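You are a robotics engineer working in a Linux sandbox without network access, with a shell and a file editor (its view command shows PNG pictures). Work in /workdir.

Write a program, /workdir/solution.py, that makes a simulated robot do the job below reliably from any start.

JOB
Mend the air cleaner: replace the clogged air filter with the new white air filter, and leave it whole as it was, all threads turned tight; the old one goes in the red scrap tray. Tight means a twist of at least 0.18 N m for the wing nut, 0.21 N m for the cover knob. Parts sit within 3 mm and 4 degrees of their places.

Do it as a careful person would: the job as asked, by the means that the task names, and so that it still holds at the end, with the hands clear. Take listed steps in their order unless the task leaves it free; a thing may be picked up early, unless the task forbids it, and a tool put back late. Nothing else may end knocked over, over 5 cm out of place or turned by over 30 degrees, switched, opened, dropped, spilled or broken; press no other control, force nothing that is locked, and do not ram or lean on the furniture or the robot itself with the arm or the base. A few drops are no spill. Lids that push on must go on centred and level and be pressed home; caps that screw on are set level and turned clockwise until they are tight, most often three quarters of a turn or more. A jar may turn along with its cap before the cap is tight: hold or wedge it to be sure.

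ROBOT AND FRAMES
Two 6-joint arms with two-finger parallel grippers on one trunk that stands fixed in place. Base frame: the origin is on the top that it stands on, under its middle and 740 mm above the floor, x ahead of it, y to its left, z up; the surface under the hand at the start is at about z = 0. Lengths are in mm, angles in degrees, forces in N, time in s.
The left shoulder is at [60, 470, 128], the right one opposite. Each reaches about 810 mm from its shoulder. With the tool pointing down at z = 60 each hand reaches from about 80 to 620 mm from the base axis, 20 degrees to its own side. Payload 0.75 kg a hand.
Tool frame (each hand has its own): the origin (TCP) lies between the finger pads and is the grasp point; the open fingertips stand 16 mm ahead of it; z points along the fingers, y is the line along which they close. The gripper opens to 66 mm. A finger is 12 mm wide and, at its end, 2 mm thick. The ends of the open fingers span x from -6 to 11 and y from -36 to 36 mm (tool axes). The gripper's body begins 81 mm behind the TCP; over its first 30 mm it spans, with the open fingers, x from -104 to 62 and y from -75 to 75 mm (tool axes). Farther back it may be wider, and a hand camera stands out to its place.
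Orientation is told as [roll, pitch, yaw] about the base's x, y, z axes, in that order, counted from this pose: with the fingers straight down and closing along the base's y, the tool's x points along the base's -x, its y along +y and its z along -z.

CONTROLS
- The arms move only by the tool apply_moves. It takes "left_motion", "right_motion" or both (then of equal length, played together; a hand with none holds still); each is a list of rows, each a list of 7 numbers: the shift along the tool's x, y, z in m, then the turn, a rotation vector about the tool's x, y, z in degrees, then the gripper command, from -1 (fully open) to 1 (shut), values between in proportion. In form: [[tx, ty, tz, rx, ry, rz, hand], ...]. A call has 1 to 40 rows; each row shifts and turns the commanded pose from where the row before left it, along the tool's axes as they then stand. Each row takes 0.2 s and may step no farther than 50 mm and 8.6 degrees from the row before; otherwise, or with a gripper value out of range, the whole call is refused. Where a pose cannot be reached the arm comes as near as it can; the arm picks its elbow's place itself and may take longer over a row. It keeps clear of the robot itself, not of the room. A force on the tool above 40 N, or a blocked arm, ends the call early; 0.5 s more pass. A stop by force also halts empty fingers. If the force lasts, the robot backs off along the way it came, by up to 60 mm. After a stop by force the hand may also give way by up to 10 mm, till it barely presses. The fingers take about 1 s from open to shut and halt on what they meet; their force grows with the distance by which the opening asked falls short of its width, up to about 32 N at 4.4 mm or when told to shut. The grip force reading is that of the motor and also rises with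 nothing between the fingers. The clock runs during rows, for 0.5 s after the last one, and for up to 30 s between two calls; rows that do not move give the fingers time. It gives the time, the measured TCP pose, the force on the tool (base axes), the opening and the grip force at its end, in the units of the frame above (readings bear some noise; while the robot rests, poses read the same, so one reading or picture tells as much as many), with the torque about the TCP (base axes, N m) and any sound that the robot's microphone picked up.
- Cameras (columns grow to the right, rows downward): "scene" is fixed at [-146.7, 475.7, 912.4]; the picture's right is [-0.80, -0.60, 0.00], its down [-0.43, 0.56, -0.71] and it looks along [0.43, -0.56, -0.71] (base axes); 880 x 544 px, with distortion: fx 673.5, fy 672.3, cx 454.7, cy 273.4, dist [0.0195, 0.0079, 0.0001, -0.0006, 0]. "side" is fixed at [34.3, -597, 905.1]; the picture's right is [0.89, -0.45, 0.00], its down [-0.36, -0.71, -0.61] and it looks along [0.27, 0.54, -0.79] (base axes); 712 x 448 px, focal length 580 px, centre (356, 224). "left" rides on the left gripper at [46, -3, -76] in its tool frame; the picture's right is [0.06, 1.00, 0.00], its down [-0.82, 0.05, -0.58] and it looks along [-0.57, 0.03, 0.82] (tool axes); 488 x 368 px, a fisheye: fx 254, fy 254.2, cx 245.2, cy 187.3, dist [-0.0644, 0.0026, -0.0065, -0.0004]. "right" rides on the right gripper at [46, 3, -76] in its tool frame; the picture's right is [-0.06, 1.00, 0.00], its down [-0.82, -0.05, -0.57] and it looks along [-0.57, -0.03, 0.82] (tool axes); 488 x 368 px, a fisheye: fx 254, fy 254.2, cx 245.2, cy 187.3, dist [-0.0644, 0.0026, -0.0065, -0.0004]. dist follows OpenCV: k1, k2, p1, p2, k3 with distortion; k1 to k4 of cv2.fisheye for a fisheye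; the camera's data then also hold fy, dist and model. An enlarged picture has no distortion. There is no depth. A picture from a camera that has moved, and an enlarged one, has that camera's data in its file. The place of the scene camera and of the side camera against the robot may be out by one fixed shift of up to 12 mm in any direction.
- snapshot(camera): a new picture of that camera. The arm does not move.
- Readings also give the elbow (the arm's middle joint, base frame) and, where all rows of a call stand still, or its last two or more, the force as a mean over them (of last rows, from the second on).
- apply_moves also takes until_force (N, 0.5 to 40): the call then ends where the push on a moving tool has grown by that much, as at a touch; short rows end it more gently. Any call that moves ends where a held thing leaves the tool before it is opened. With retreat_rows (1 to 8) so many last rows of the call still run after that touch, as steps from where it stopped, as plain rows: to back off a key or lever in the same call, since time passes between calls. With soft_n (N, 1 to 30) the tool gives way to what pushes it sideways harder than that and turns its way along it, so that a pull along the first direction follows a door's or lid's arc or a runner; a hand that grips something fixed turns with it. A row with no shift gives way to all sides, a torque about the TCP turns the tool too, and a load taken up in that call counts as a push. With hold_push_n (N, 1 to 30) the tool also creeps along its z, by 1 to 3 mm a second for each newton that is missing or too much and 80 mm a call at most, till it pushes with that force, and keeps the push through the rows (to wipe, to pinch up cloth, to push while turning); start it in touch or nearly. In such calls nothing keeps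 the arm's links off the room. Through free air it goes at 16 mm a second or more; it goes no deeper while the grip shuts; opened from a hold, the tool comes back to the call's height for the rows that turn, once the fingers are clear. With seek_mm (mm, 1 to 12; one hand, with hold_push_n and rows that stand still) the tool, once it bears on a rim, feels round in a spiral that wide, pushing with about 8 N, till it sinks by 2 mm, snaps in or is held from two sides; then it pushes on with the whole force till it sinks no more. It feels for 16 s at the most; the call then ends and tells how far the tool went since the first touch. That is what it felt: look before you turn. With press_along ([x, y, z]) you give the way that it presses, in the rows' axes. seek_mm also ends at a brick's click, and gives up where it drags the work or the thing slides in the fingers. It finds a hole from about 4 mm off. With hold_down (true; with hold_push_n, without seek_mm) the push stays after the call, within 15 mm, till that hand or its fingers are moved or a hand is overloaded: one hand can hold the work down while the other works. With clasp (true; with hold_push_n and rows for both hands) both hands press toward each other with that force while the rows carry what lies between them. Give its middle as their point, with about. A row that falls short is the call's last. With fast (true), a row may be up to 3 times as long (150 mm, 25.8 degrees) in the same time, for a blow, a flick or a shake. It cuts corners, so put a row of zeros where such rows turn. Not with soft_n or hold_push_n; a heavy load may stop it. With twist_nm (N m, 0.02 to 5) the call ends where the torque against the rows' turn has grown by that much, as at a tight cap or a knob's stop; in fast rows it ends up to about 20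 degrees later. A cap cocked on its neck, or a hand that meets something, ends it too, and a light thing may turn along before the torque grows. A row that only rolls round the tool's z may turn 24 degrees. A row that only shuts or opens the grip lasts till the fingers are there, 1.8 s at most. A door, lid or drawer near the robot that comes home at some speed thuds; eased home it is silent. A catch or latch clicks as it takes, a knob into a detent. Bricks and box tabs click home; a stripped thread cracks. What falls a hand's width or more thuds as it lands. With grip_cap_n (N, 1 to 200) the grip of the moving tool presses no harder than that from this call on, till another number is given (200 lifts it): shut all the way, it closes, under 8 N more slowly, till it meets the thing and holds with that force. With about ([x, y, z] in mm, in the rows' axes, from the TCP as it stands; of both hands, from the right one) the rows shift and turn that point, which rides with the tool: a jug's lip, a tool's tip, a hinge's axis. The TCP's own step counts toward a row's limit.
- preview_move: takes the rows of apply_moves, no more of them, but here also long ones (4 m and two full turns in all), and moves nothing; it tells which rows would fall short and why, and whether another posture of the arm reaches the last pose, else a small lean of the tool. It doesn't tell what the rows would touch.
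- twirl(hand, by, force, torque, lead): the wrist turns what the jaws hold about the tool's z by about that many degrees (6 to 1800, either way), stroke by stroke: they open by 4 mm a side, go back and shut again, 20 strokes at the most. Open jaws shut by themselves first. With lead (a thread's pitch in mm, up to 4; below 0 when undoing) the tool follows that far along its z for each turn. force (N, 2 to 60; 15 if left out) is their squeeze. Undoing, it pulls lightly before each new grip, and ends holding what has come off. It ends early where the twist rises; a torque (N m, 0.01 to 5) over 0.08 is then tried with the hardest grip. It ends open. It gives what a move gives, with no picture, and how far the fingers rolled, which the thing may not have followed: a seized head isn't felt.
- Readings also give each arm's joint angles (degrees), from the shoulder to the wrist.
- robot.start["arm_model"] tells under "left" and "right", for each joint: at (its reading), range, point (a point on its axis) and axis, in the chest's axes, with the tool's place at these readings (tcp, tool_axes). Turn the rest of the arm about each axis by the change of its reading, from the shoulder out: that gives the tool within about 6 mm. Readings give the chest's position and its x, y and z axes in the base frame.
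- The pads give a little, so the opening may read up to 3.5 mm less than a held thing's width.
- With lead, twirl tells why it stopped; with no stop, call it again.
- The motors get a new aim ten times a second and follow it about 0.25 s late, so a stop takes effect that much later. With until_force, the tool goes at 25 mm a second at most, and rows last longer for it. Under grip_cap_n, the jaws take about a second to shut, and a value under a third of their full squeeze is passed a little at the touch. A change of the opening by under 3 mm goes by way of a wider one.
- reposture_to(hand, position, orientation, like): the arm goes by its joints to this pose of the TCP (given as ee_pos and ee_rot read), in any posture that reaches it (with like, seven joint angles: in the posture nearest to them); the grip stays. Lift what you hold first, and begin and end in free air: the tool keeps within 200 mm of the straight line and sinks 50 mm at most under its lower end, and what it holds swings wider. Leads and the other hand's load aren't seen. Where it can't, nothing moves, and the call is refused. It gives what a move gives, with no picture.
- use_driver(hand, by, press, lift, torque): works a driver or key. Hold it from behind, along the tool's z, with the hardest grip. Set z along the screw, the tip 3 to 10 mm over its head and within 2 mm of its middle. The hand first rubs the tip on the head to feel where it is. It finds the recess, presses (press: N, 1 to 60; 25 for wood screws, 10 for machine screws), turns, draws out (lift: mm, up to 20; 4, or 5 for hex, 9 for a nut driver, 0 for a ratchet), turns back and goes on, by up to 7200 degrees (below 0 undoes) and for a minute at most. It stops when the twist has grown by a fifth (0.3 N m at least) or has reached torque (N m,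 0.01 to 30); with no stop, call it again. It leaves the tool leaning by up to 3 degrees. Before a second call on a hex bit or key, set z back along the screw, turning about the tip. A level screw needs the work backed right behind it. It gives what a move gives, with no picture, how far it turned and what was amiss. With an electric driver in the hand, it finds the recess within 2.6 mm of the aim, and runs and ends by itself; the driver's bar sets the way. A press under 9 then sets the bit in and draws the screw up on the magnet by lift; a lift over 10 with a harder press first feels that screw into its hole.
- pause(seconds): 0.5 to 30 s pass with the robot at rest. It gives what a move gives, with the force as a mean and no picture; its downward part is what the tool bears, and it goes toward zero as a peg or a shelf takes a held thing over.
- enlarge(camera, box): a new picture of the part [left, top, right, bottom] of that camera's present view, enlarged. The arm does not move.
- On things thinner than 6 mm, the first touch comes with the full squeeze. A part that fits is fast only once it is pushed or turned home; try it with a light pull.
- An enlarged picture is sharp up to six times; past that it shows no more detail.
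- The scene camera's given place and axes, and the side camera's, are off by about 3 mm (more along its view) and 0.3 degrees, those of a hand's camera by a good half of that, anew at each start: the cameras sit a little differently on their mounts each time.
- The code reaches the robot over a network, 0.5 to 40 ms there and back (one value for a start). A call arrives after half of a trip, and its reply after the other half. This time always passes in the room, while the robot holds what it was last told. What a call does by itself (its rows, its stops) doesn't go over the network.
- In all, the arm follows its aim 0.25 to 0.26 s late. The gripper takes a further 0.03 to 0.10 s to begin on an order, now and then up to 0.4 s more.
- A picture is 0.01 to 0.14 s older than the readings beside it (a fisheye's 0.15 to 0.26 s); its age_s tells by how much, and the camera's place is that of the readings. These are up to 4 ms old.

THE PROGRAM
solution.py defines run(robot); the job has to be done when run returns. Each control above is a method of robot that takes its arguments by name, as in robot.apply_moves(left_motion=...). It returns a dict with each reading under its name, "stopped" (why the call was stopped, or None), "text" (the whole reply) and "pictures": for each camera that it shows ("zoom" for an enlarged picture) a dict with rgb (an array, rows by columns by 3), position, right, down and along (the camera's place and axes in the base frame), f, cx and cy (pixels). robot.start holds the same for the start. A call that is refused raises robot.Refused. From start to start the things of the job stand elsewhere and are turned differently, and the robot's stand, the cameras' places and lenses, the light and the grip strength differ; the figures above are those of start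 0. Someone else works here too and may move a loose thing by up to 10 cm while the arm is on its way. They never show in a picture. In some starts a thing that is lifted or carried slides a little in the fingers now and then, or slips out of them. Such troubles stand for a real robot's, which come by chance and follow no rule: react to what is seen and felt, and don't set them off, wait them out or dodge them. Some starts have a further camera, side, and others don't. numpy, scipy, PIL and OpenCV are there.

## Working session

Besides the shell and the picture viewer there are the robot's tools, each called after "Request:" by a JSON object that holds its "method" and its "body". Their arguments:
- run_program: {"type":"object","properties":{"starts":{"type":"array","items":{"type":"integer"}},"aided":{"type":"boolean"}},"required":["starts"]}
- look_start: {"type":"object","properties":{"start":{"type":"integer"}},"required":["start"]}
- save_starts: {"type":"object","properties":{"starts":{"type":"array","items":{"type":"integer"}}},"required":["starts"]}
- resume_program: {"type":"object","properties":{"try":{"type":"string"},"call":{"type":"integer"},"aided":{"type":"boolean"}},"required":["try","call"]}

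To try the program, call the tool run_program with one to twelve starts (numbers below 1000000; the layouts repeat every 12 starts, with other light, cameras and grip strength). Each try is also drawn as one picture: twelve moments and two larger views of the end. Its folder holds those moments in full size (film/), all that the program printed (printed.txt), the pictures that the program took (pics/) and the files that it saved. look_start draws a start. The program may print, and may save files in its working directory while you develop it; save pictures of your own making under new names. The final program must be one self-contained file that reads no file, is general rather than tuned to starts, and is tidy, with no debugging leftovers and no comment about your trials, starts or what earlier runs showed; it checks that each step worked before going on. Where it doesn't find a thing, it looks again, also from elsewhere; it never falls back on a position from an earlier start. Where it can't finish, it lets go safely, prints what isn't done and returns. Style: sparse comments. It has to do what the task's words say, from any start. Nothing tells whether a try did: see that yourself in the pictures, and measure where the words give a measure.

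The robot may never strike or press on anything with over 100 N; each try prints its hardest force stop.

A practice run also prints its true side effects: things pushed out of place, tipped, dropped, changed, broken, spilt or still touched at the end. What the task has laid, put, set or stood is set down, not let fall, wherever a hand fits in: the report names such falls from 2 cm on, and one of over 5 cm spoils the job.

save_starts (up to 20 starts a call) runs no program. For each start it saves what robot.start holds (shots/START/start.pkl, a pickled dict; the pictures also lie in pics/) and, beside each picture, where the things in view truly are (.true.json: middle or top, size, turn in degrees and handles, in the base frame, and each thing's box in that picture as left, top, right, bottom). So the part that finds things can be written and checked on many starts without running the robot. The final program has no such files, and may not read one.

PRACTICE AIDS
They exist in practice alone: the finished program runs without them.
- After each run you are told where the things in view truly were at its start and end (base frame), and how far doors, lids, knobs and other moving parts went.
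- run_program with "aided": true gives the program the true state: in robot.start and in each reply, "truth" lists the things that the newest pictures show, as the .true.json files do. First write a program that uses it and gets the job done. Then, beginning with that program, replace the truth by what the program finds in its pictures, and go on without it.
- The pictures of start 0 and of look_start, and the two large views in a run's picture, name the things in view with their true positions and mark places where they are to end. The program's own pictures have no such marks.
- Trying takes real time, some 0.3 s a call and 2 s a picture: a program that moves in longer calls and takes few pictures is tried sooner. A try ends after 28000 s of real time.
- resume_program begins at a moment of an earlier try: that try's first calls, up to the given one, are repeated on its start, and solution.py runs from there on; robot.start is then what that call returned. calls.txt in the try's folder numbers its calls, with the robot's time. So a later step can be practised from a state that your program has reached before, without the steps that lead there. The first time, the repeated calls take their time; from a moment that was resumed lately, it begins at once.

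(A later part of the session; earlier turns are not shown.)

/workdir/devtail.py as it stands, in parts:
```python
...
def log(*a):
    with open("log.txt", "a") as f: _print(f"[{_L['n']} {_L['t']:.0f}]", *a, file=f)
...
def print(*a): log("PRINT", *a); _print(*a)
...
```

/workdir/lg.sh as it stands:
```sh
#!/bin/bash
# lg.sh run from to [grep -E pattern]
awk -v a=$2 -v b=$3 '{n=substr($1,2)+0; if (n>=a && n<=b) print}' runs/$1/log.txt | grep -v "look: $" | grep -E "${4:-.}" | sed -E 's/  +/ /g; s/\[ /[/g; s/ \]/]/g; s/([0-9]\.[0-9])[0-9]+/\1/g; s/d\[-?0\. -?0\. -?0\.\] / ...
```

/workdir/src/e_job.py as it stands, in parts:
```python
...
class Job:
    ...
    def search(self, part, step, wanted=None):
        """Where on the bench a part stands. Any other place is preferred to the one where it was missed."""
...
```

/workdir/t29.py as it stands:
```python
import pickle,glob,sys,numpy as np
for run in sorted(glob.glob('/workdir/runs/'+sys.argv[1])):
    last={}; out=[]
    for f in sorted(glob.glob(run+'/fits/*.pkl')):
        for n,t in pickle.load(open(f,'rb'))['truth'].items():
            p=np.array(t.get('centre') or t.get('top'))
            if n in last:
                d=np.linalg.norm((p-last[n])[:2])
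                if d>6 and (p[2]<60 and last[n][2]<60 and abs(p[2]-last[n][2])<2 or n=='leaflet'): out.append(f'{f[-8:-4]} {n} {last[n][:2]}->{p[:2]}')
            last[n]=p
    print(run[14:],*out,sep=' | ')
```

```bash
cd /workdir && n=$(grep -m1 "> put_on cover" runs/022_start115/log.txt | sed -E 's/^\[([0-9]+).*/\1/'); W=175 ./lg.sh 022_start115 $n 730 "observe|look|feel|approach|until|PRINT|>" | sed -E 's/\{.until_force.: np.float64\(([0-9.]+)\)\}/uf\1/; s/the force on the tool.*//'
```

```text
[626 901] > put_on cover
[632 910] look: in hand [3.5 5.4 89.] tilt [-0.6 -1.3] yaw -120.9 q96 TRUE [259.0,21.0] foot 194.0 yaw -106.0 tilt 3
[632 910] observe: err [3.5 4.4 3.9 -1.3 0.5 -0.1] q100 held [-0.0 0.2 196.6] tilt [-0.9 2.0] yaw -14.1
[635 915] approach: miss [-0. -0.1 -0.0 0.1 0.0 -0.1] lag [-2.5 1.4 8.8 -0.9 -0.3 -0.3]
[637 916] look: in hand [3.5 5.4 88.9] tilt [-0.5 -1.3] yaw -121.0 q98 TRUE [260.0,19.0] foot 178.0 yaw -107.0 tilt 1
[637 916] observe: err [3.6 3.7 4.1 -1.2 0.5 -0.1] q97 held [-0.0 -0.7 179.9] tilt [0.0 0.0] yaw -14.6
[638 920] l 17 d[-0.7 0.7 74.9] uf18.0 p[263.3,22.8,189.6] q6 109.3 F[6.2,-13.2,3.0] T-1 w51.1 
[638 920] feel: False z 193.7 foot 104.8
[643 928] approach: miss [-0.3 -0.7 -0.6 0.0 0.0 0.3] lag [-2.7 0.3 8.1 -0.8 -0.3 -0.2]
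[645 929] look: in hand [3.5 5.5 88.9] tilt [-0.6 -1.3] yaw -120.7 q98 TRUE [259.0,20.0] foot 94.0 yaw -107.0 tilt 1
[645 929] observe: err [2.8 3.3 4.2 -1.3 0.4 0.2] q90 held [-0.4 0.2 95.2] tilt [-0.1 0.1] yaw -15.2
[651 939] approach: miss [-0.0 -0.7 0.3 -0.0 -0.0 0.1] lag [-1.1 -0.3 -2.0 0.2 0.0 -0.0]
[653 940] look: in hand [3.4 5.5 88.9] tilt [-0.5 -1.3] yaw -120.2 q99 TRUE [260.0,20.0] foot 92.0 yaw -107.0 tilt 1
[653 940] observe: err [0.5 5. 3.8 -1.3 -0.1 0.1] q78 held [-1.2 2.5 93.4] tilt [-0.6 -0.0] yaw -15.5
[658 948] approach: miss [0.1 0.4 -0.6 0.1 -0.0 0.0] lag [-2.0 -0.3 -1.6 0.4 0.3 -0.3]
[660 949] look: in hand [3.5 5.5 88.9] tilt [-0.5 -1.3] yaw -120.3 q98 TRUE [261.0,18.0] foot 93.0 yaw -106.0 tilt 2
[660 949] observe: err [-0.4 6.0 3.7 -1.3 -0.5 0.1] q78 held [-1.0 0.7 94.6] tilt [-0.2 0.0] yaw -14.8
[662 952] approach: miss [-0.0 -0.2 -0.5 0.0 0.0 -0.0] lag [-1.9 -0.2 -3.5 0.5 0.5 -0.3]
[664 953] look: in hand [3.5 5.5 88.9] tilt [-0.6 -1.3] yaw -120.5 q97 TRUE [262.0,17.0] foot 93.0 yaw -106.0 tilt 2
[664 953] observe: err [-0.5 6.0 3.9 -1.3 -0.5 0.1] q81 held [-0.2 0.1 94.9] tilt [0.0 0.0] yaw -14.7
[665 954] l 8 d[-0.5 -1.1 34.4] uf5.3 p[266.5,23.3,173.6] q6 108.7 F[-5.0,9.3,-4.2] T1 w51.1 STOP4 
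[666 956] l 7 d[-0.4 -0.9 28.1] uf5.0 p[266.7,23.2,174.4] q6 108.6 F[-4.8,10.5,-4.5] T-1 w51.1 STOP4 
[666 956] feel: True z 178.4 foot 89.4
[672 964] approach: miss [-0.0 -0.2 2. -0.3 -0.1 0.] lag [-2.1 0.5 4.6 -0.3 -0.2 -0.2]
[674 965] look: in hand [3.5 5.5 88.9] tilt [-0.5 -1.3] yaw -120.5 q98 TRUE [262.0,17.0] foot 90.0 yaw -106.0 tilt 2
[674 965] observe: err [-0.0 5.9 3.6 -1.3 -0.3 0.1] q80 held [0.1 0.6 92.2] tilt [0.2 -0.3] yaw -14.8
[675 967] l 8 d[-0.4 -0.5 34.4] uf5.3 p[268.2,23.1,172.9] q6 108.5 F[-3.2,6.0,-3.8] T1 w51.1 STOP4 
[676 968] l 7 d[-0.4 -0.5 29.8] uf5.0 p[267.8,23.6,172.9] q6 108.5 F[-3.4,7.8,-3.1] T-2 w51.1 STOP3 
[676 968] feel: True z 176.6 foot 87.6
[680 973] approach: miss [-0.2 -0.1 0.1 -0.1 0.0 -0.0] lag [-1.7 0.1 -5.1 0.4 0.1 -0.3]
[682 974] look: in hand [3.4 5.5 88.9] tilt [-0.5 -1.2] yaw -120.3 q98 TRUE [262.0,17.0] foot 92.0 yaw -106.0 tilt 1
[682 974] observe: err [-0.4 5.9 3.6 -1.4 -0.5 0.1] q74 held [0.0 0.2 93.8] tilt [-0.2 0.0] yaw -15.1
[683 976] l 8 d[-0.2 -0.9 34.4] uf5.2 p[266.7,23.2,174.7] q6 108.7 F[-4.0,9.3,-3.7] T4 w51.1 STOP3 
[684 977] l 8 d[-0.2 -0.8 29.9] uf5.0 p[266.8,23.1,172.6] q6 108.7 F[-4.4,9.0,-4.3] T1 w51.1 STOP4 
[685 978] l 7 d[-0.2 -0.7 27.8] uf5.0 p[266.7,23.4,172.4] q6 108.5 F[-4.6,8.6,-4.7] T1 w51.1 STOP3 
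[685 978] feel: True z 176.1 foot 87.1
[692 988] approach: miss [-0.1 -0.0 0.9 -0.2 -0.2 -0.0] lag [-2.9 -0.2 2.0 -0.3 -0.0 -0.5]
[694 989] look: in hand [3.5 5.5 88.9] tilt [-0.5 -1.3] yaw -120.4 q98 TRUE [262.0,17.0] foot 92.0 yaw -106.0 tilt 2
[694 989] observe: err [0.0 6.1 3.6 -1.4 -0.4 0.1] q79 held [0.0 0.6 93.4] tilt [0.3 -0.2] yaw -14.6
[695 991] l 8 d[-0.5 -0.7 34.4] uf5.5 p[266.7,23.4,172.2] q6 108.8 F[-2.8,8.8,-2.9] T0 w51.1 STOP4 
[696 992] l 7 d[-0.4 -0.6 27.8] uf5.0 p[266.6,23.4,172.7] q6 108.8 F[-4.2,9.8,-5.3] T1 w51.1 STOP3 
[696 992] feel: True z 176.4 foot 87.4
[697 993] PRINT Trying again: the cover does not go onto the stud
[697 993] > install cover
[697 993] > fetch left cover
[697 993] > put_on cover
[700 995] look: in hand [3.5 5.5 88.9] tilt [-0.5 -1.3] yaw -120.6 q98 TRUE [262.0,15.0] foot 197.0 yaw -107.0 tilt 5
[700 995] observe: err [-0.1 5.9 3.6 -1.7 -0.1 -0.1] q100 held [0.5 -6.7 201.9] tilt [-2.0 4.9] yaw -14.7
[705 1003] approach: miss [0.3 0.0 0.2 1.0 0.4 -0.] lag [-3.2 2.4 7.9 -0.9 -0.2 -0.4]
[707 1004] look: in hand [3.5 5.5 88.9] tilt [-0.5 -1.3] yaw -120.3 q96 TRUE [262.0,17.0] foot 178.0 yaw -106.0 tilt 1
[707 1004] observe: err [0.1 5.6 3.2 -1.7 -0.2 -0.1] q100 held [0.1 -2.0 179.2] tilt [-0.4 1.0] yaw -14.8
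[708 1008] l 17 d[-1.6 0.9 74.9] uf18.0 p[266.5,23.6,189.1] q6 109.5 F[7.0,-12.4,2.7] T-1 w51.1 
[708 1008] feel: False z 192.4 foot 103.5
[712 1015] approach: miss [-0.1 -0.1 -0.3 0.0 0.0 -0.0] lag [-1.9 -0.4 -4.1 0.4 0.3 -0.2]
[714 1016] look: in hand [3.5 5.5 88.9] tilt [-0.5 -1.3] yaw -120.2 q98 TRUE [262.0,18.0] foot 93.0 yaw -106.0 tilt 1
[714 1016] observe: err [-0.2 6.1 3.2 -1.6 -0.3 0.1] q73 held [0.0 1.0 94.1] tilt [-0.2 -0.0] yaw -14.4
[719 1024] approach: miss [0.1 0.7 0.3 -0.1 -0.1 -0.1] lag [-1.4 0.3 -0.4 -0.1 0.0 -0.4]
[721 1025] look: in hand [3.4 5.5 88.9] tilt [-0.5 -1.3] yaw -120.0 q98 TRUE [262.0,16.0] foot 93.0 yaw -106.0 tilt 2
[721 1025] observe: err [-1.1 6.5 3.4 -1.6 -0.7 0.1] q74 held [-0.7 -0. 94.1] tilt [-0.1 -0.2] yaw -14.5
[723 1028] approach: miss [-0.1 0.1 0.7 0.0 0.1 0.0] lag [-2.7 0.1 0.7 -0.1 0.2 -0.3]
[725 1029] look: in hand [3.5 5.5 88.9] tilt [-0.5 -1.3] yaw -120.2 q97 TRUE [263.0,16.0] foot 92.0 yaw -106.0 tilt 2
[725 1029] observe: err [-0.4 6.4 3.4 -1.6 -0.4 0.1] q76 held [0.4 -0.1 93.6] tilt [0.1 -0.0] yaw -14.5
[729 1035] approach: miss [-0.2 -0.0 0.3 -0.0 -0.0 0.1] lag [-2.2 0.6 5.2 -0.6 -0.2 -0.3]
```

```bash
cd /workdir && W=175 ./lg.sh 022_start121 436 462 | sed -E 's/\{.until_force.: np.float64\(([0-9.]+)\)\}/uf\1/; s/the force on the tool.*//'; echo; W=175 ./lg.sh 022_start129 444 458 | sed -E 's/\{.until_force.: np.float64\(([0-9.]+)\)\}/uf\1/'; echo;  W=175 ./lg.sh 022_start111 672 700 "observe|look|feel|inspect|until|PRINT|>|NOTE" | sed -E 's/\{.until_force.: np.float64\(([0-9.]+)\)\}/uf\1/; s/the force on the tool.*//'; python3 t29.py '022*'
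```

```text
[436 604] l 4 r-76 p[164.0,300.0,297.7] q6 -42.4 F[-0.4,2.2,-1.3] T-2 w66.0 
[437 605] l 5 d[-157.4 10.1 -0.3] r20 p[125.9,146.7,298.4] q6 -41.4 F[-1.2,5.6,-4.8] T1 w66.0 
[438 607] l 6 d[-0.5 1.1 184.] p[126.5,142.9,119.4] q6 -41.5 F[-0.1,-0.6,2.7] T1 w66.0 
[439 608] l 5 d[-0.0 0.1 16.5] uf11.0 p[126.7,143.4,102.4] q6 -41.5 F[0.8,-0.4,3.2] T2 w66.0 
[439 608] feel: False z 102.4
[441 610] spot: new filter [135.8 154.5 -0.2] tilt [2.3 0.6] yaw 3.2 q100 (best of 5) TRUE [145.0,151.0] foot 0.0 yaw 64.0 tilt 0
[442 611] l 1 r-16 p[126.5,143.5,101.6] q6 -25.5 F[0.3,-0.4,2.0] T-5 w66.0 
[443 612] l 6 d[11.5 6.4 27.7] r-2 p[135.7,151.3,74.8] q6 -25.1 F[1.0,-0.5,3.6] T1 w66.0 
[444 614] l 5 d[1.2 -0.4 3.0] p[136.4,153.5,71.5] q6 -25.6 F[1.8,-1.5,3.3] T-6 w66.0 
[445 615] l 5 d[-0.7 -0.5 -0.1] p[134.9,152.9,72.1] q6 -24.9 F[0.2,-0.3,2.0] T-2 w66.0 
[446 617] l 5 d[-0.1 0.4 0.2] p[136.1,153.7,70.5] q6 -25.1 F[0.7,-1.3,2.5] T-2 w66.0 
[447 618] l 5 d[-0.8 -0.2 -0.8] p[135.0,152.2,71.8] q6 -25.4 F[-0.1,-1.4,2.0] T-4 w66.0 
[447 618] approach: miss [0.4 0.4 -0.0 -0.2 -0.1 0.1] lag [-1.0 -1.6 -3.7 0.3 0.3 0.0]
[448 620] l 7 d[-0.1 0.2 28.0] uf8.0 p[135.3,151.2,68.6] q6 -25.6 F[0.9,-1.8,0.6] T2 w66.0 STOP3 
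[449 621] l 6 d[-0.1 0.2 24.8] uf8.0 p[135.0,151.5,68.5] q6 -25.6 F[0.4,-0.9,0.8] T0 w66.0 STOP3 
[449 621] feel: True z 68.5
[450 622] l 4 d[0.1 -0.2 -30.] p[132.5,156.8,91.8] q6 -25.2 F[0.4,-0.9,-3.9] T2 w66.0 
[450 622] PRINT Trying again: the fingers did not get round the new filter
[450 622] > install new filter
[450 622] > fetch right new filter
[450 622] > pick_up left new filter
[450 622] > sight left new filter
[451 623] l 1 d[0.3 0.2 1.9] p[132.6,156.7,92.0] q6 -25.2 F[-0.2,-0.8,-2.8] T0 w66.0 
[453 624] spot: new filter [116.0 193.9 1.9] tilt [0.2 0.1] yaw -3.5 q9 (best of 4) TRUE [88.0,174.0] foot 0.0 yaw 66.0 tilt 0
[454 626] l 4 d[0.4 -0.8 -116.5] p[133.3,154.3,205.4] q6 -25.2 F[0.4,-1.4,-3.0] T3 w66.0 
[456 627] spot: new filter [72.1 172.9 3.8] tilt [2.1 -1.6] yaw 0.1 q93 (best of 5) TRUE [88.0,174.0] foot 0.0 yaw 66.0 tilt 0
[457 628] l 3 d[2.0 -3.2 -84.1] p[131.2,158.0,297.3] q6 -25.0 F[-1.2,5.9,-3.6] T1 w66.0 
[458 629] l 3 r52 p[131.6,156.9,297.8] q6 -76.5 F[-0.9,5.3,-4.8] T-4 w66.0 
[459 630] l 2 d[-50.6 -41.8 1.0] r11 p[70.0,171.9,296.4] q6 -76.9 F[-0.4,-5.9,4.0] T-2 w66.0 
[460 632] l 6 d[0.7 1.2 183.9] p[68.0,173.9,118.6] q6 -76.4 F[-0.1,-0.2,2.9] T-1 w66.0 
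[461 633] l 4 d[0.0 0.0 12.7] uf11.0 p[68.2,173.4,103.9] q6 -76.4 F[-0.1,-0.9,3.1] T3 w66.0 
[461 633] feel: False z 103.9

[444 606] r 5 d[0.2 -0.0 -1.0] p[273.3,-132.9,34.3] q6 -138.0 F[0.5,1.6,2.3] T-6 w39.9 
[444 606] approach: miss [0.1 -0.4 0.0 0.0 -0.0 0.0] lag [4.1 -4.8 -3.5 0.1 0.0 0.2]
[445 607] r 5 d[-0.2 0.3 15.4] uf8.0 p[273.6,-133.3,20.4] q6 -138.1 F[0.8,1.4,2.4] T-3 w39.9 
[446 608] r 2 d[-0.0 0.0 1.5] uf8.0 p[273.3,-133.5,18.9] q6 -138.1 F[0.3,1.7,2.5] T-6 w39.9 
[446 608] feel: False z 19.6
[447 609] r 1 p[273.3,-133.5,18.7] q6 -138.1 F[-0.5,0.3,5.2] T-5 w21.0 
[448 610] r 3 d[0.2 -0.4 -19.9] p[270.7,-138.0,24.8] q6 -138.2 F[0.7,0.0,-6.1] T-1 w21.0 
[448 610] > put_on filter plate
[449 612] r 9 d[-2.9 1.5 -211.4] p[271.1,-137.8,150.9] q6 -138.2 F[-0.1,-0.2,2.6] T1 w0.0 STOP7 the held thing left the tool
[449 612] PRINT Trying again: the filter plate slipped
[451 615] r 1 p[271.2,-137.9,149.8] q6 -138.2 F[0.2,0.3,2.1] T-3 w39.9 
[452 616] r 3 d[-0.2 0.1 -25.] p[270.7,-139.4,164.2] q6 -138.2 F[-0.3,-0.9,-4.3] T1 w39.9 
[452 616] > locate right filter plate
[452 616] > sight right filter plate
[453 617] r 2 d[2.6 6.2 64.1] p[274.6,-143.4,112.7] q6 -139.5 F[0.6,0.6,2.5] T3 w39.9 
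[454 620] r 12 d[-0.7 1.1 52.9] uf11.0 p[275.0,-142.2,58.4] q6 -139.6 F[0.7,1.0,3.6] T4 w39.9 
[454 620] feel: False z 59.1
[456 621] spot: filter plate [288.5 -72.5 -0.6] tilt [-0.6 0.1] yaw -4.1 q93 (best of 4) TRUE [284.0,-79.0] foot 0.0 yaw 18.0 tilt 0
[457 622] r 3 d[3.8 3.1 -77.0] p[276.2,-148.5,122.3] q6 -140.2 F[1.0,0.9,-3.7] T-2 w39.9 
[458 623] r 3 r54 p[277.0,-149.0,123.8] q6 -86.8 F[0.9,2.3,-2.7] T4 w39.9 

[673 962] look: in hand [3.3 0.7 60.1] tilt [-0.0 -0.9] yaw -168.9 q78 TRUE [161.0,21.0] foot 178.0 yaw 46.0 tilt 0
[673 962] observe: err [-4.8 -4.8 1.9 -1.6 -0.7 -4.1] q91 held [0.6 0.3 179.7] tilt [-0.1 0.2] yaw 19.6
[681 972] look: in hand [3.3 0.7 60.1] tilt [-0.0 -0.9] yaw -169.3 q79 TRUE [162.0,20.0] foot 178.0 yaw 47.0 tilt 0
[681 972] observe: err [-4.8 -5.0 2.0 -1.5 -0.8 -4.1] q91 held [1.2 0.1 178.8] tilt [-0.1 -0.0] yaw 21.6
[683 975] NOTE heard: thud
[683 975] PRINT Trying again: the new filter slipped
[686 980] > locate left new filter
[689 982] observe: err [-4.4 -5.0 1.6 -1.8 -0.6 -4.1] q87
[689 982] inspect: new filter [-0.1 0.0 73.4] tilt [-0.1 -0.0] yaw 20.2 q100 TRUE [160.0,20.0] foot 72.0 yaw 47.0 tilt 0
[689 982] > install new filter
[694 986] observe: err [-4.5 -5.0 1.3 -1.7 -0.5 -4.1] q90
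[694 986] inspect: new filter [-0.1 -0.0 73.3] tilt [-0.1 -0.1] yaw 21.4 q99 TRUE [160.0,20.0] foot 72.0 yaw 47.0 tilt 0
[694 986] PRINT new filter: 1.3 mm off its seat
[694 986] > install filter plate
[694 986] > fetch left filter plate
[694 986] > pick_up left filter plate
[694 986] > sight left filter plate
[699 996] l 12 d[-2.5 2.6 52.] uf18.0 p[483.9,110.9,57.5] q6 -61.0 F[2.9,-3.3,1.3] T1 w66.1 
[699 996] feel: False z 58.9
022_start108
022_start110
022_start111 | 0928 air cleaner cover [287. 454.]->[302. 379.]
022_start112
022_start115
022_start116 | 0470 filter plate [ 289. -167.]->[ 341. -198.]
022_start120
022_start121 | 0453 white air filter [145. 151.]->[ 88. 174.]
022_start127
022_start129 | 0456 filter plate [ 276. -137.]->[284. -79.]
022_start130
022_start131
```

```bash
cd /workdir && python3 sv.py h400 c4 022_start115 632 645 653 660 700 022_start111 409 022_start120 $(./lg.sh 022_start120 0 2000 "put_on cover$|observe.*held" | grep -A3 "put_on cover$" | tail -3 | sed -E 's/^\[([0-9]+).*/\1/' | sed -n '1p;3p'); W=150 ./lg.sh 022_start115 729 770 "observe|feel|PRINT|>|inspect"
```

```text
[731 1036] observe: err [-0.4 6.4 3.3 -1.6 -0.4 0.1] q79 held [0.0 0.3 94.1] tilt [0.0 -0.0] yaw -14.8
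[733 1039] feel: True z 176.4 foot 87.5
[740 1047] observe: err [0.1 6.4 3.5 -1.6 -0.3 0.1] q75 held [1.2 0.1 94.0] tilt [0.0 -0.1] yaw -14.6
[746 1055] observe: err [-0.5 6.6 3.4 -1.5 -0.5 0.1] q75 held [-0.6 0.4 93.7] tilt [-0.0 -0.1] yaw -14.7
[752 1062] observe: err [-1. 6.5 3.4 -1.5 -0.7 0.2] q77 held [-0.5 0.2 93.3] tilt [-0.0 -0.] yaw -14.6
[755 1065] observe: err [-0.4 6.5 3.6 -1.5 -0.5 0.2] q80 held [0.3 0.1 95.1] tilt [0.0 0.0] yaw -14.5
[757 1067] feel: True z 177.5 foot 88.6
[764 1076] observe: err [-0.7 6.3 3.5 -1.6 -0.5 0.1] q73 held [0.3 -0.0 94.2] tilt [-0.2 -0.0] yaw -14.5
[767 1079] feel: True z 178.3 foot 89.3
```

View /workdir/pics/m.png

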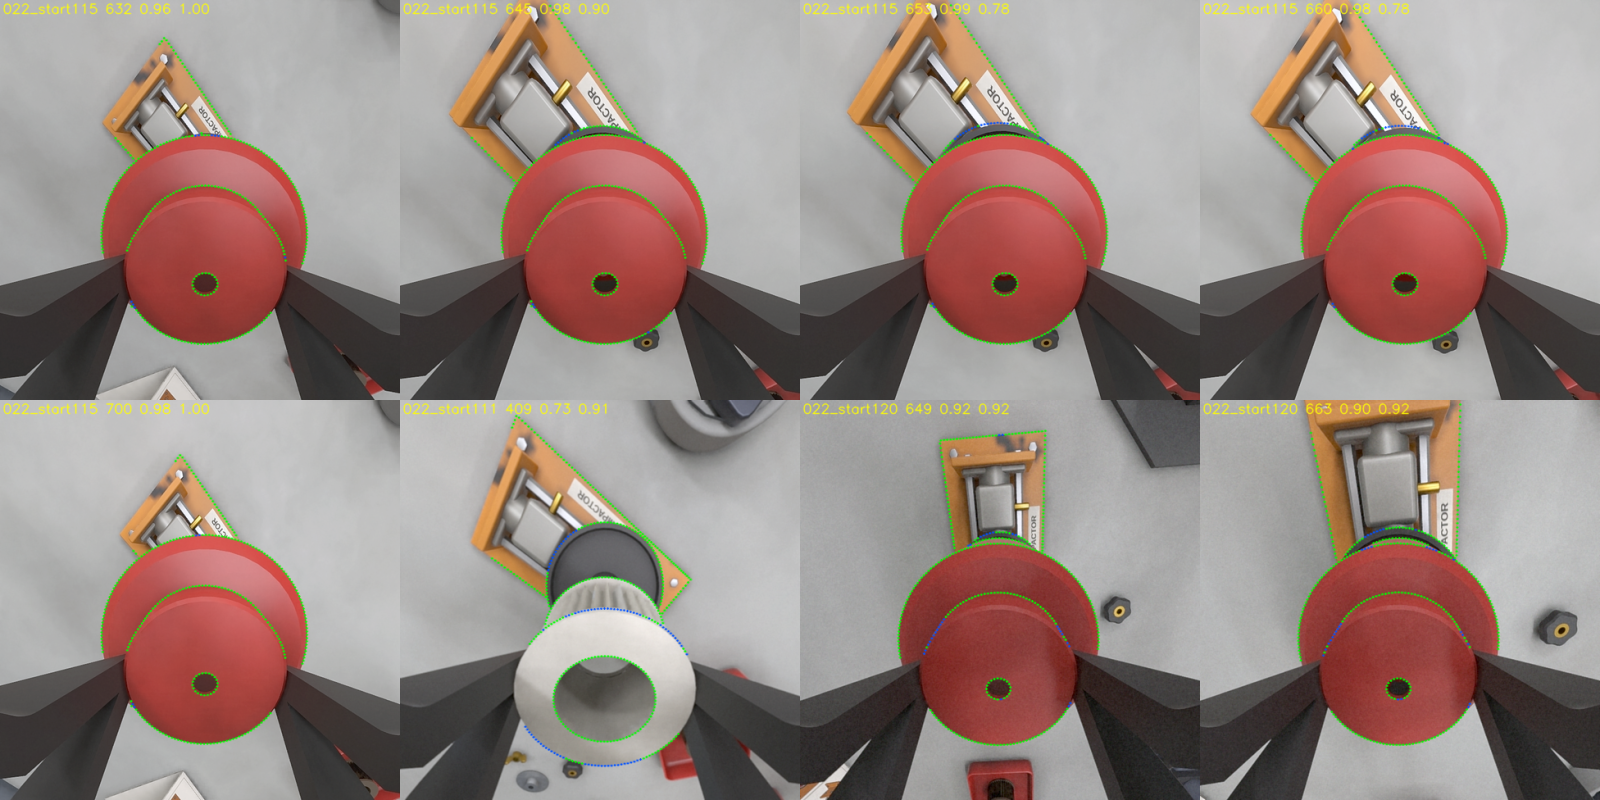

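```bash
cd /workdir && cat > t35.py <<'EOF'
import glob,re,numpy as np,collections
np.set_printoptions(precision=2,suppress=True,linewidth=170)
D=collections.defaultdict(list); T=collections.defaultdict(list); N=collections.defaultdict(list)
for f in sorted(glob.glob('runs/022_*/log.txt')+glob.glob('runs/020_*/log.txt')+glob.glob('runs/019_*/log.txt')):
    if '019_start112' in f: continue
    anchor=None; part=None
    for l in open(f):
        m=re.search(r'> put_on (.*)',l)
        if m: part=m[1].strip(); N[part].append([f[5:17],0]); 
        if part and 'feel: True' in l and N[part][-1][1]>=0: N[part][-1][1]+=1
        if part and 'inspect' in l: part=None
        m=re.search(r'observe: err \[([^\]]*)\] q(\d+)(.*)',l)
        if not m: continue
        e=np.array(m[1].split(),float)
        if 'held' not in m[3]: anchor=e; continue
        z=float(re.search(r'held \[([^\]]*)\]',m[3])[1].split()[2])
        D[part,'low' if z<120 else 'high'].append((f[5:17],e-anchor))
for k,v in D.items():
    a=np.array([x[1] for x in v]); print(k,len(a),'mean',a.mean(0),'rms',np.sqrt((a**2).mean(0)))
    r=np.hypot(a[:,0],a[:,1]); worst={}
    for (n,_),x in zip(v,r): worst[n]=max(worst.get(n,0),x)
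    print('    worst',[(n,round(x,1)) for n,x in sorted(worst.items(),key=lambda t:-t[1])[:6]])
for k,v in N.items(): print(k,[x for x in v if x[1]>1])
EOF
python3 t35.py
```

```text
('new filter', 'high') 138 mean [-0.17  0.29  0.07 -0.11 -0.08 -0.  ] rms [0.28 0.55 0.25 0.18 0.13 0.19]
    worst [('022_start110', np.float64(1.4)), ('020_start121', np.float64(1.3)), ('020_start120', np.float64(1.2)), ('020_start124', np.float64(1.2)), ('020_start122', np.float64(1.2)), ('019_start109', np.float64(1.2))]
('filter plate', 'high') 117 mean [-0.06  0.34  0.09 -0.08 -0.06 -0.01] rms [0.19 1.12 0.37 0.4  0.14 0.11]
    worst [('020_start122', np.float64(5.6)), ('019_start110', np.float64(4.7)), ('020_start120', np.float64(0.6)), ('020_start126', np.float64(0.5)), ('022_start112', np.float64(0.5)), ('019_start109', np.float64(0.5))]
('wing nut', 'high') 103 mean [ 0.01  0.07  0.02  0.   -0.03 -0.  ] rms [0.17 0.23 0.24 0.1  0.1  0.09]
    worst [('020_start122', np.float64(0.8)), ('019_start111', np.float64(0.7)), ('020_start131', np.float64(0.6)), ('019_start110', np.float64(0.6)), ('019_start108', np.float64(0.5)), ('020_start126', np.float64(0.5))]
('cover', 'high') 80 mean [-0.16 -0.35  0.39  0.2  -0.1  -0.08] rms [1.27 1.58 0.49 0.39 0.32 0.51]
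    worst [('019_start108', np.float64(8.8)), ('019_start119', np.float64(8.0)), ('019_start117', np.float64(4.2)), ('022_start115', np.float64(3.8)), ('019_start114', np.float64(2.8)), ('020_start130', np.float64(2.6))]
('cover', 'low') 93 mean [-0.61  0.43  0.27  0.07 -0.27 -0.05] rms [1.35 1.39 0.44 0.33 0.5  0.09]
    worst [('022_start115', np.float64(5.0)), ('019_start117', np.float64(3.7)), ('020_start130', np.float64(2.7)), ('022_start130', np.float64(1.4)), ('019_start110', np.float64(1.0)), ('022_start116', np.float64(0.9))]
('cover knob', 'high') 110 mean [ 0.05  0.16  0.24 -0.05 -0.02  0.02] rms [0.22 0.28 0.38 0.11 0.1  0.09]
    worst [('020_start122', np.float64(1.1)), ('019_start118', np.float64(0.7)), ('022_start111', np.float64(0.7)), ('022_start127', np.float64(0.7)), ('020_start129', np.float64(0.6)), ('019_start117', np.float64(0.6))]
new filter [['019_start109', 2], ['022_start111', 4], ['022_start111', 3], ['022_start111', 3], ['022_start111', 4]]
filter plate []
wing nut []
cover [['022_start115', 4], ['022_start115', 4]]
cover knob []
```

```bash
cd /workdir && ./lg.sh 022_start111 400 690 "look: in|feel:" | sed -E 's/ tilt.*//; s/look: in hand//' | tr '\n' ' ' | cut -c1-2500; echo; W=160 ./lg.sh 022_start115 768 812 "observe|feel|PRINT|>|inspect"; ./lg.sh 020_start122 0 2000 "put_on|observe.*held" | grep -A4 "put_on filter plate"
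```

```text
[401 562]  [2.6 0.6 42.8] [409 573]  [2.6 0.6 42.9] [411 580] feel: True z 125.3 foot 82.4 [418 588]  [2.6 0.7 42.9] [420 596] feel: True z 126.2 foot 83.3 [428 606]  [2.6 0.7 42.8] [430 612] feel: True z 125.6 foot 82.7 [438 623]  [2.6 0.8 42.9] [440 629] feel: True z 132.8 foot 89.9 [444 632]  [3.1 0.8 53.8] [451 641]  [3.1 0.9 53.9] [453 648] feel: True z 135.5 foot 81.6 [460 657]  [3.1 0.9 53.9] [463 664] feel: True z 134.9 foot 81.1 [473 678]  [3.1 1. 53.9] [480 687]  [3.1 1.0 53.9] [487 696]  [3.1 0.9 53.9] [493 704]  [3.1 0.9 53.9] [496 712] feel: True z 134.6 foot 80.8 [503 720]  [3.1 0.9 57.2] [510 729]  [3.0 0.9 60.4] [516 737]  [3.0 0.9 60.5] [522 744] feel: False z 187.8 foot 127.3 [526 747]  [3.0 1. 60.4] [533 755]  [3.0 0.9 60.5] [535 762] feel: True z 142.6 foot 82.2 [540 768]  [3.0 1.0 60.1] [546 775] feel: False z 194.0 foot 133.8 [554 784]  [3.0 1.0 60.1] [562 795]  [3.0 1.0 60.1] [564 802] feel: True z 142.4 foot 82.3 [571 810]  [3.0 1.0 60.2] [579 821]  [3.0 1. 60.2] [586 830]  [3.0 1. 60.2] [592 837]  [3.0 0.9 60.2] [594 844] feel: True z 142.6 foot 82.4 [598 848]  [3.1 1. 60.1] [605 856]  [3.1 0.9 60.2] [607 863] feel: True z 142.1 foot 81.9 [615 873]  [3.2 0.9 60.1] [617 880] feel: True z 142.7 foot 82.6 [625 890]  [3.2 0.8 60.1] [632 899]  [3.2 0.8 60.1] [634 906] feel: True z 142.6 foot 82.4 [642 916]  [3.2 0.7 60.1] [644 922] feel: True z 143.4 foot 83.2 [648 926]  [3.3 0.7 60.0] [654 933]  [3.3 0.7 60.1] [656 940] feel: True z 142.4 foot 82.3 [665 951]  [3.3 0.7 60.0] [673 962]  [3.3 0.7 60.1] [681 972]  [3.3 0.7 60.1] 

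[775 1089] observe: err [-0.3 6.2 3.4 -1.6 -0.4 0.1] q75 held [0.7 0.4 95.2] tilt [0.2 -0.0] yaw -14.8
[782 1098] observe: err [2.9 4.2 3.5 -1.7 0.5 0.1] q96 held [1.5 -2.4 95.8] tilt [0.9 0.0] yaw -14.6
[788 1105] observe: err [3.3 3.9 3.7 -1.6 0.6 0.2] q97 held [-0.2 -0.2 95.0] tilt [0.0 0.0] yaw -14.7
[790 1109] feel: True z 161.2 foot 72.3
[795 1113] observe: err [3.0 3.3 4.1 -1.2 0.6 0.0] q87
[795 1113] inspect: cover [-0.2 0.6 72.3] tilt [0.0 -0.2] yaw -12.5 q86 TRUE [259.0,20.0] foot 72.0 yaw -106.0 tilt 0
[795 1113] PRINT cover: 0.8 mm off its seat
[795 1113] > install cover knob
[795 1113] > fetch left cover knob
[795 1113] > pick_up left cover knob
[795 1113] > sight left cover knob
[800 1121] feel: False z 78.6
[808 1131] feel: False z 24.5
[810 1133] > put_on cover knob
[441 619] > put_on filter plate
[447 628] observe: err [14.4 9.4 -1.8 -0.4 -4.5 -3.0] q90 held [-2.1 1.8 190.9] tilt [-0.9 -0.3] yaw 75.9
[453 635] observe: err [14.9 11.9 -3.3 -2.1 -4.4 -2.6] q82 held [0.4 1.8 177.7] tilt [0.1 1.8] yaw 77.5
[457 640] observe: err [15.0 14.3 -4.0 -3.2 -4.2 -2.4] q81 held [-0.0 1.8 179.2] tilt [0.1 1.5] yaw 75.6
[464 648] observe: err [15.2 13.8 -3.3 -2.7 -4.1 -2.6] q80 held [-0.4 -0.6 180.8] tilt [-0.1 -0.7] yaw 75.7
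```

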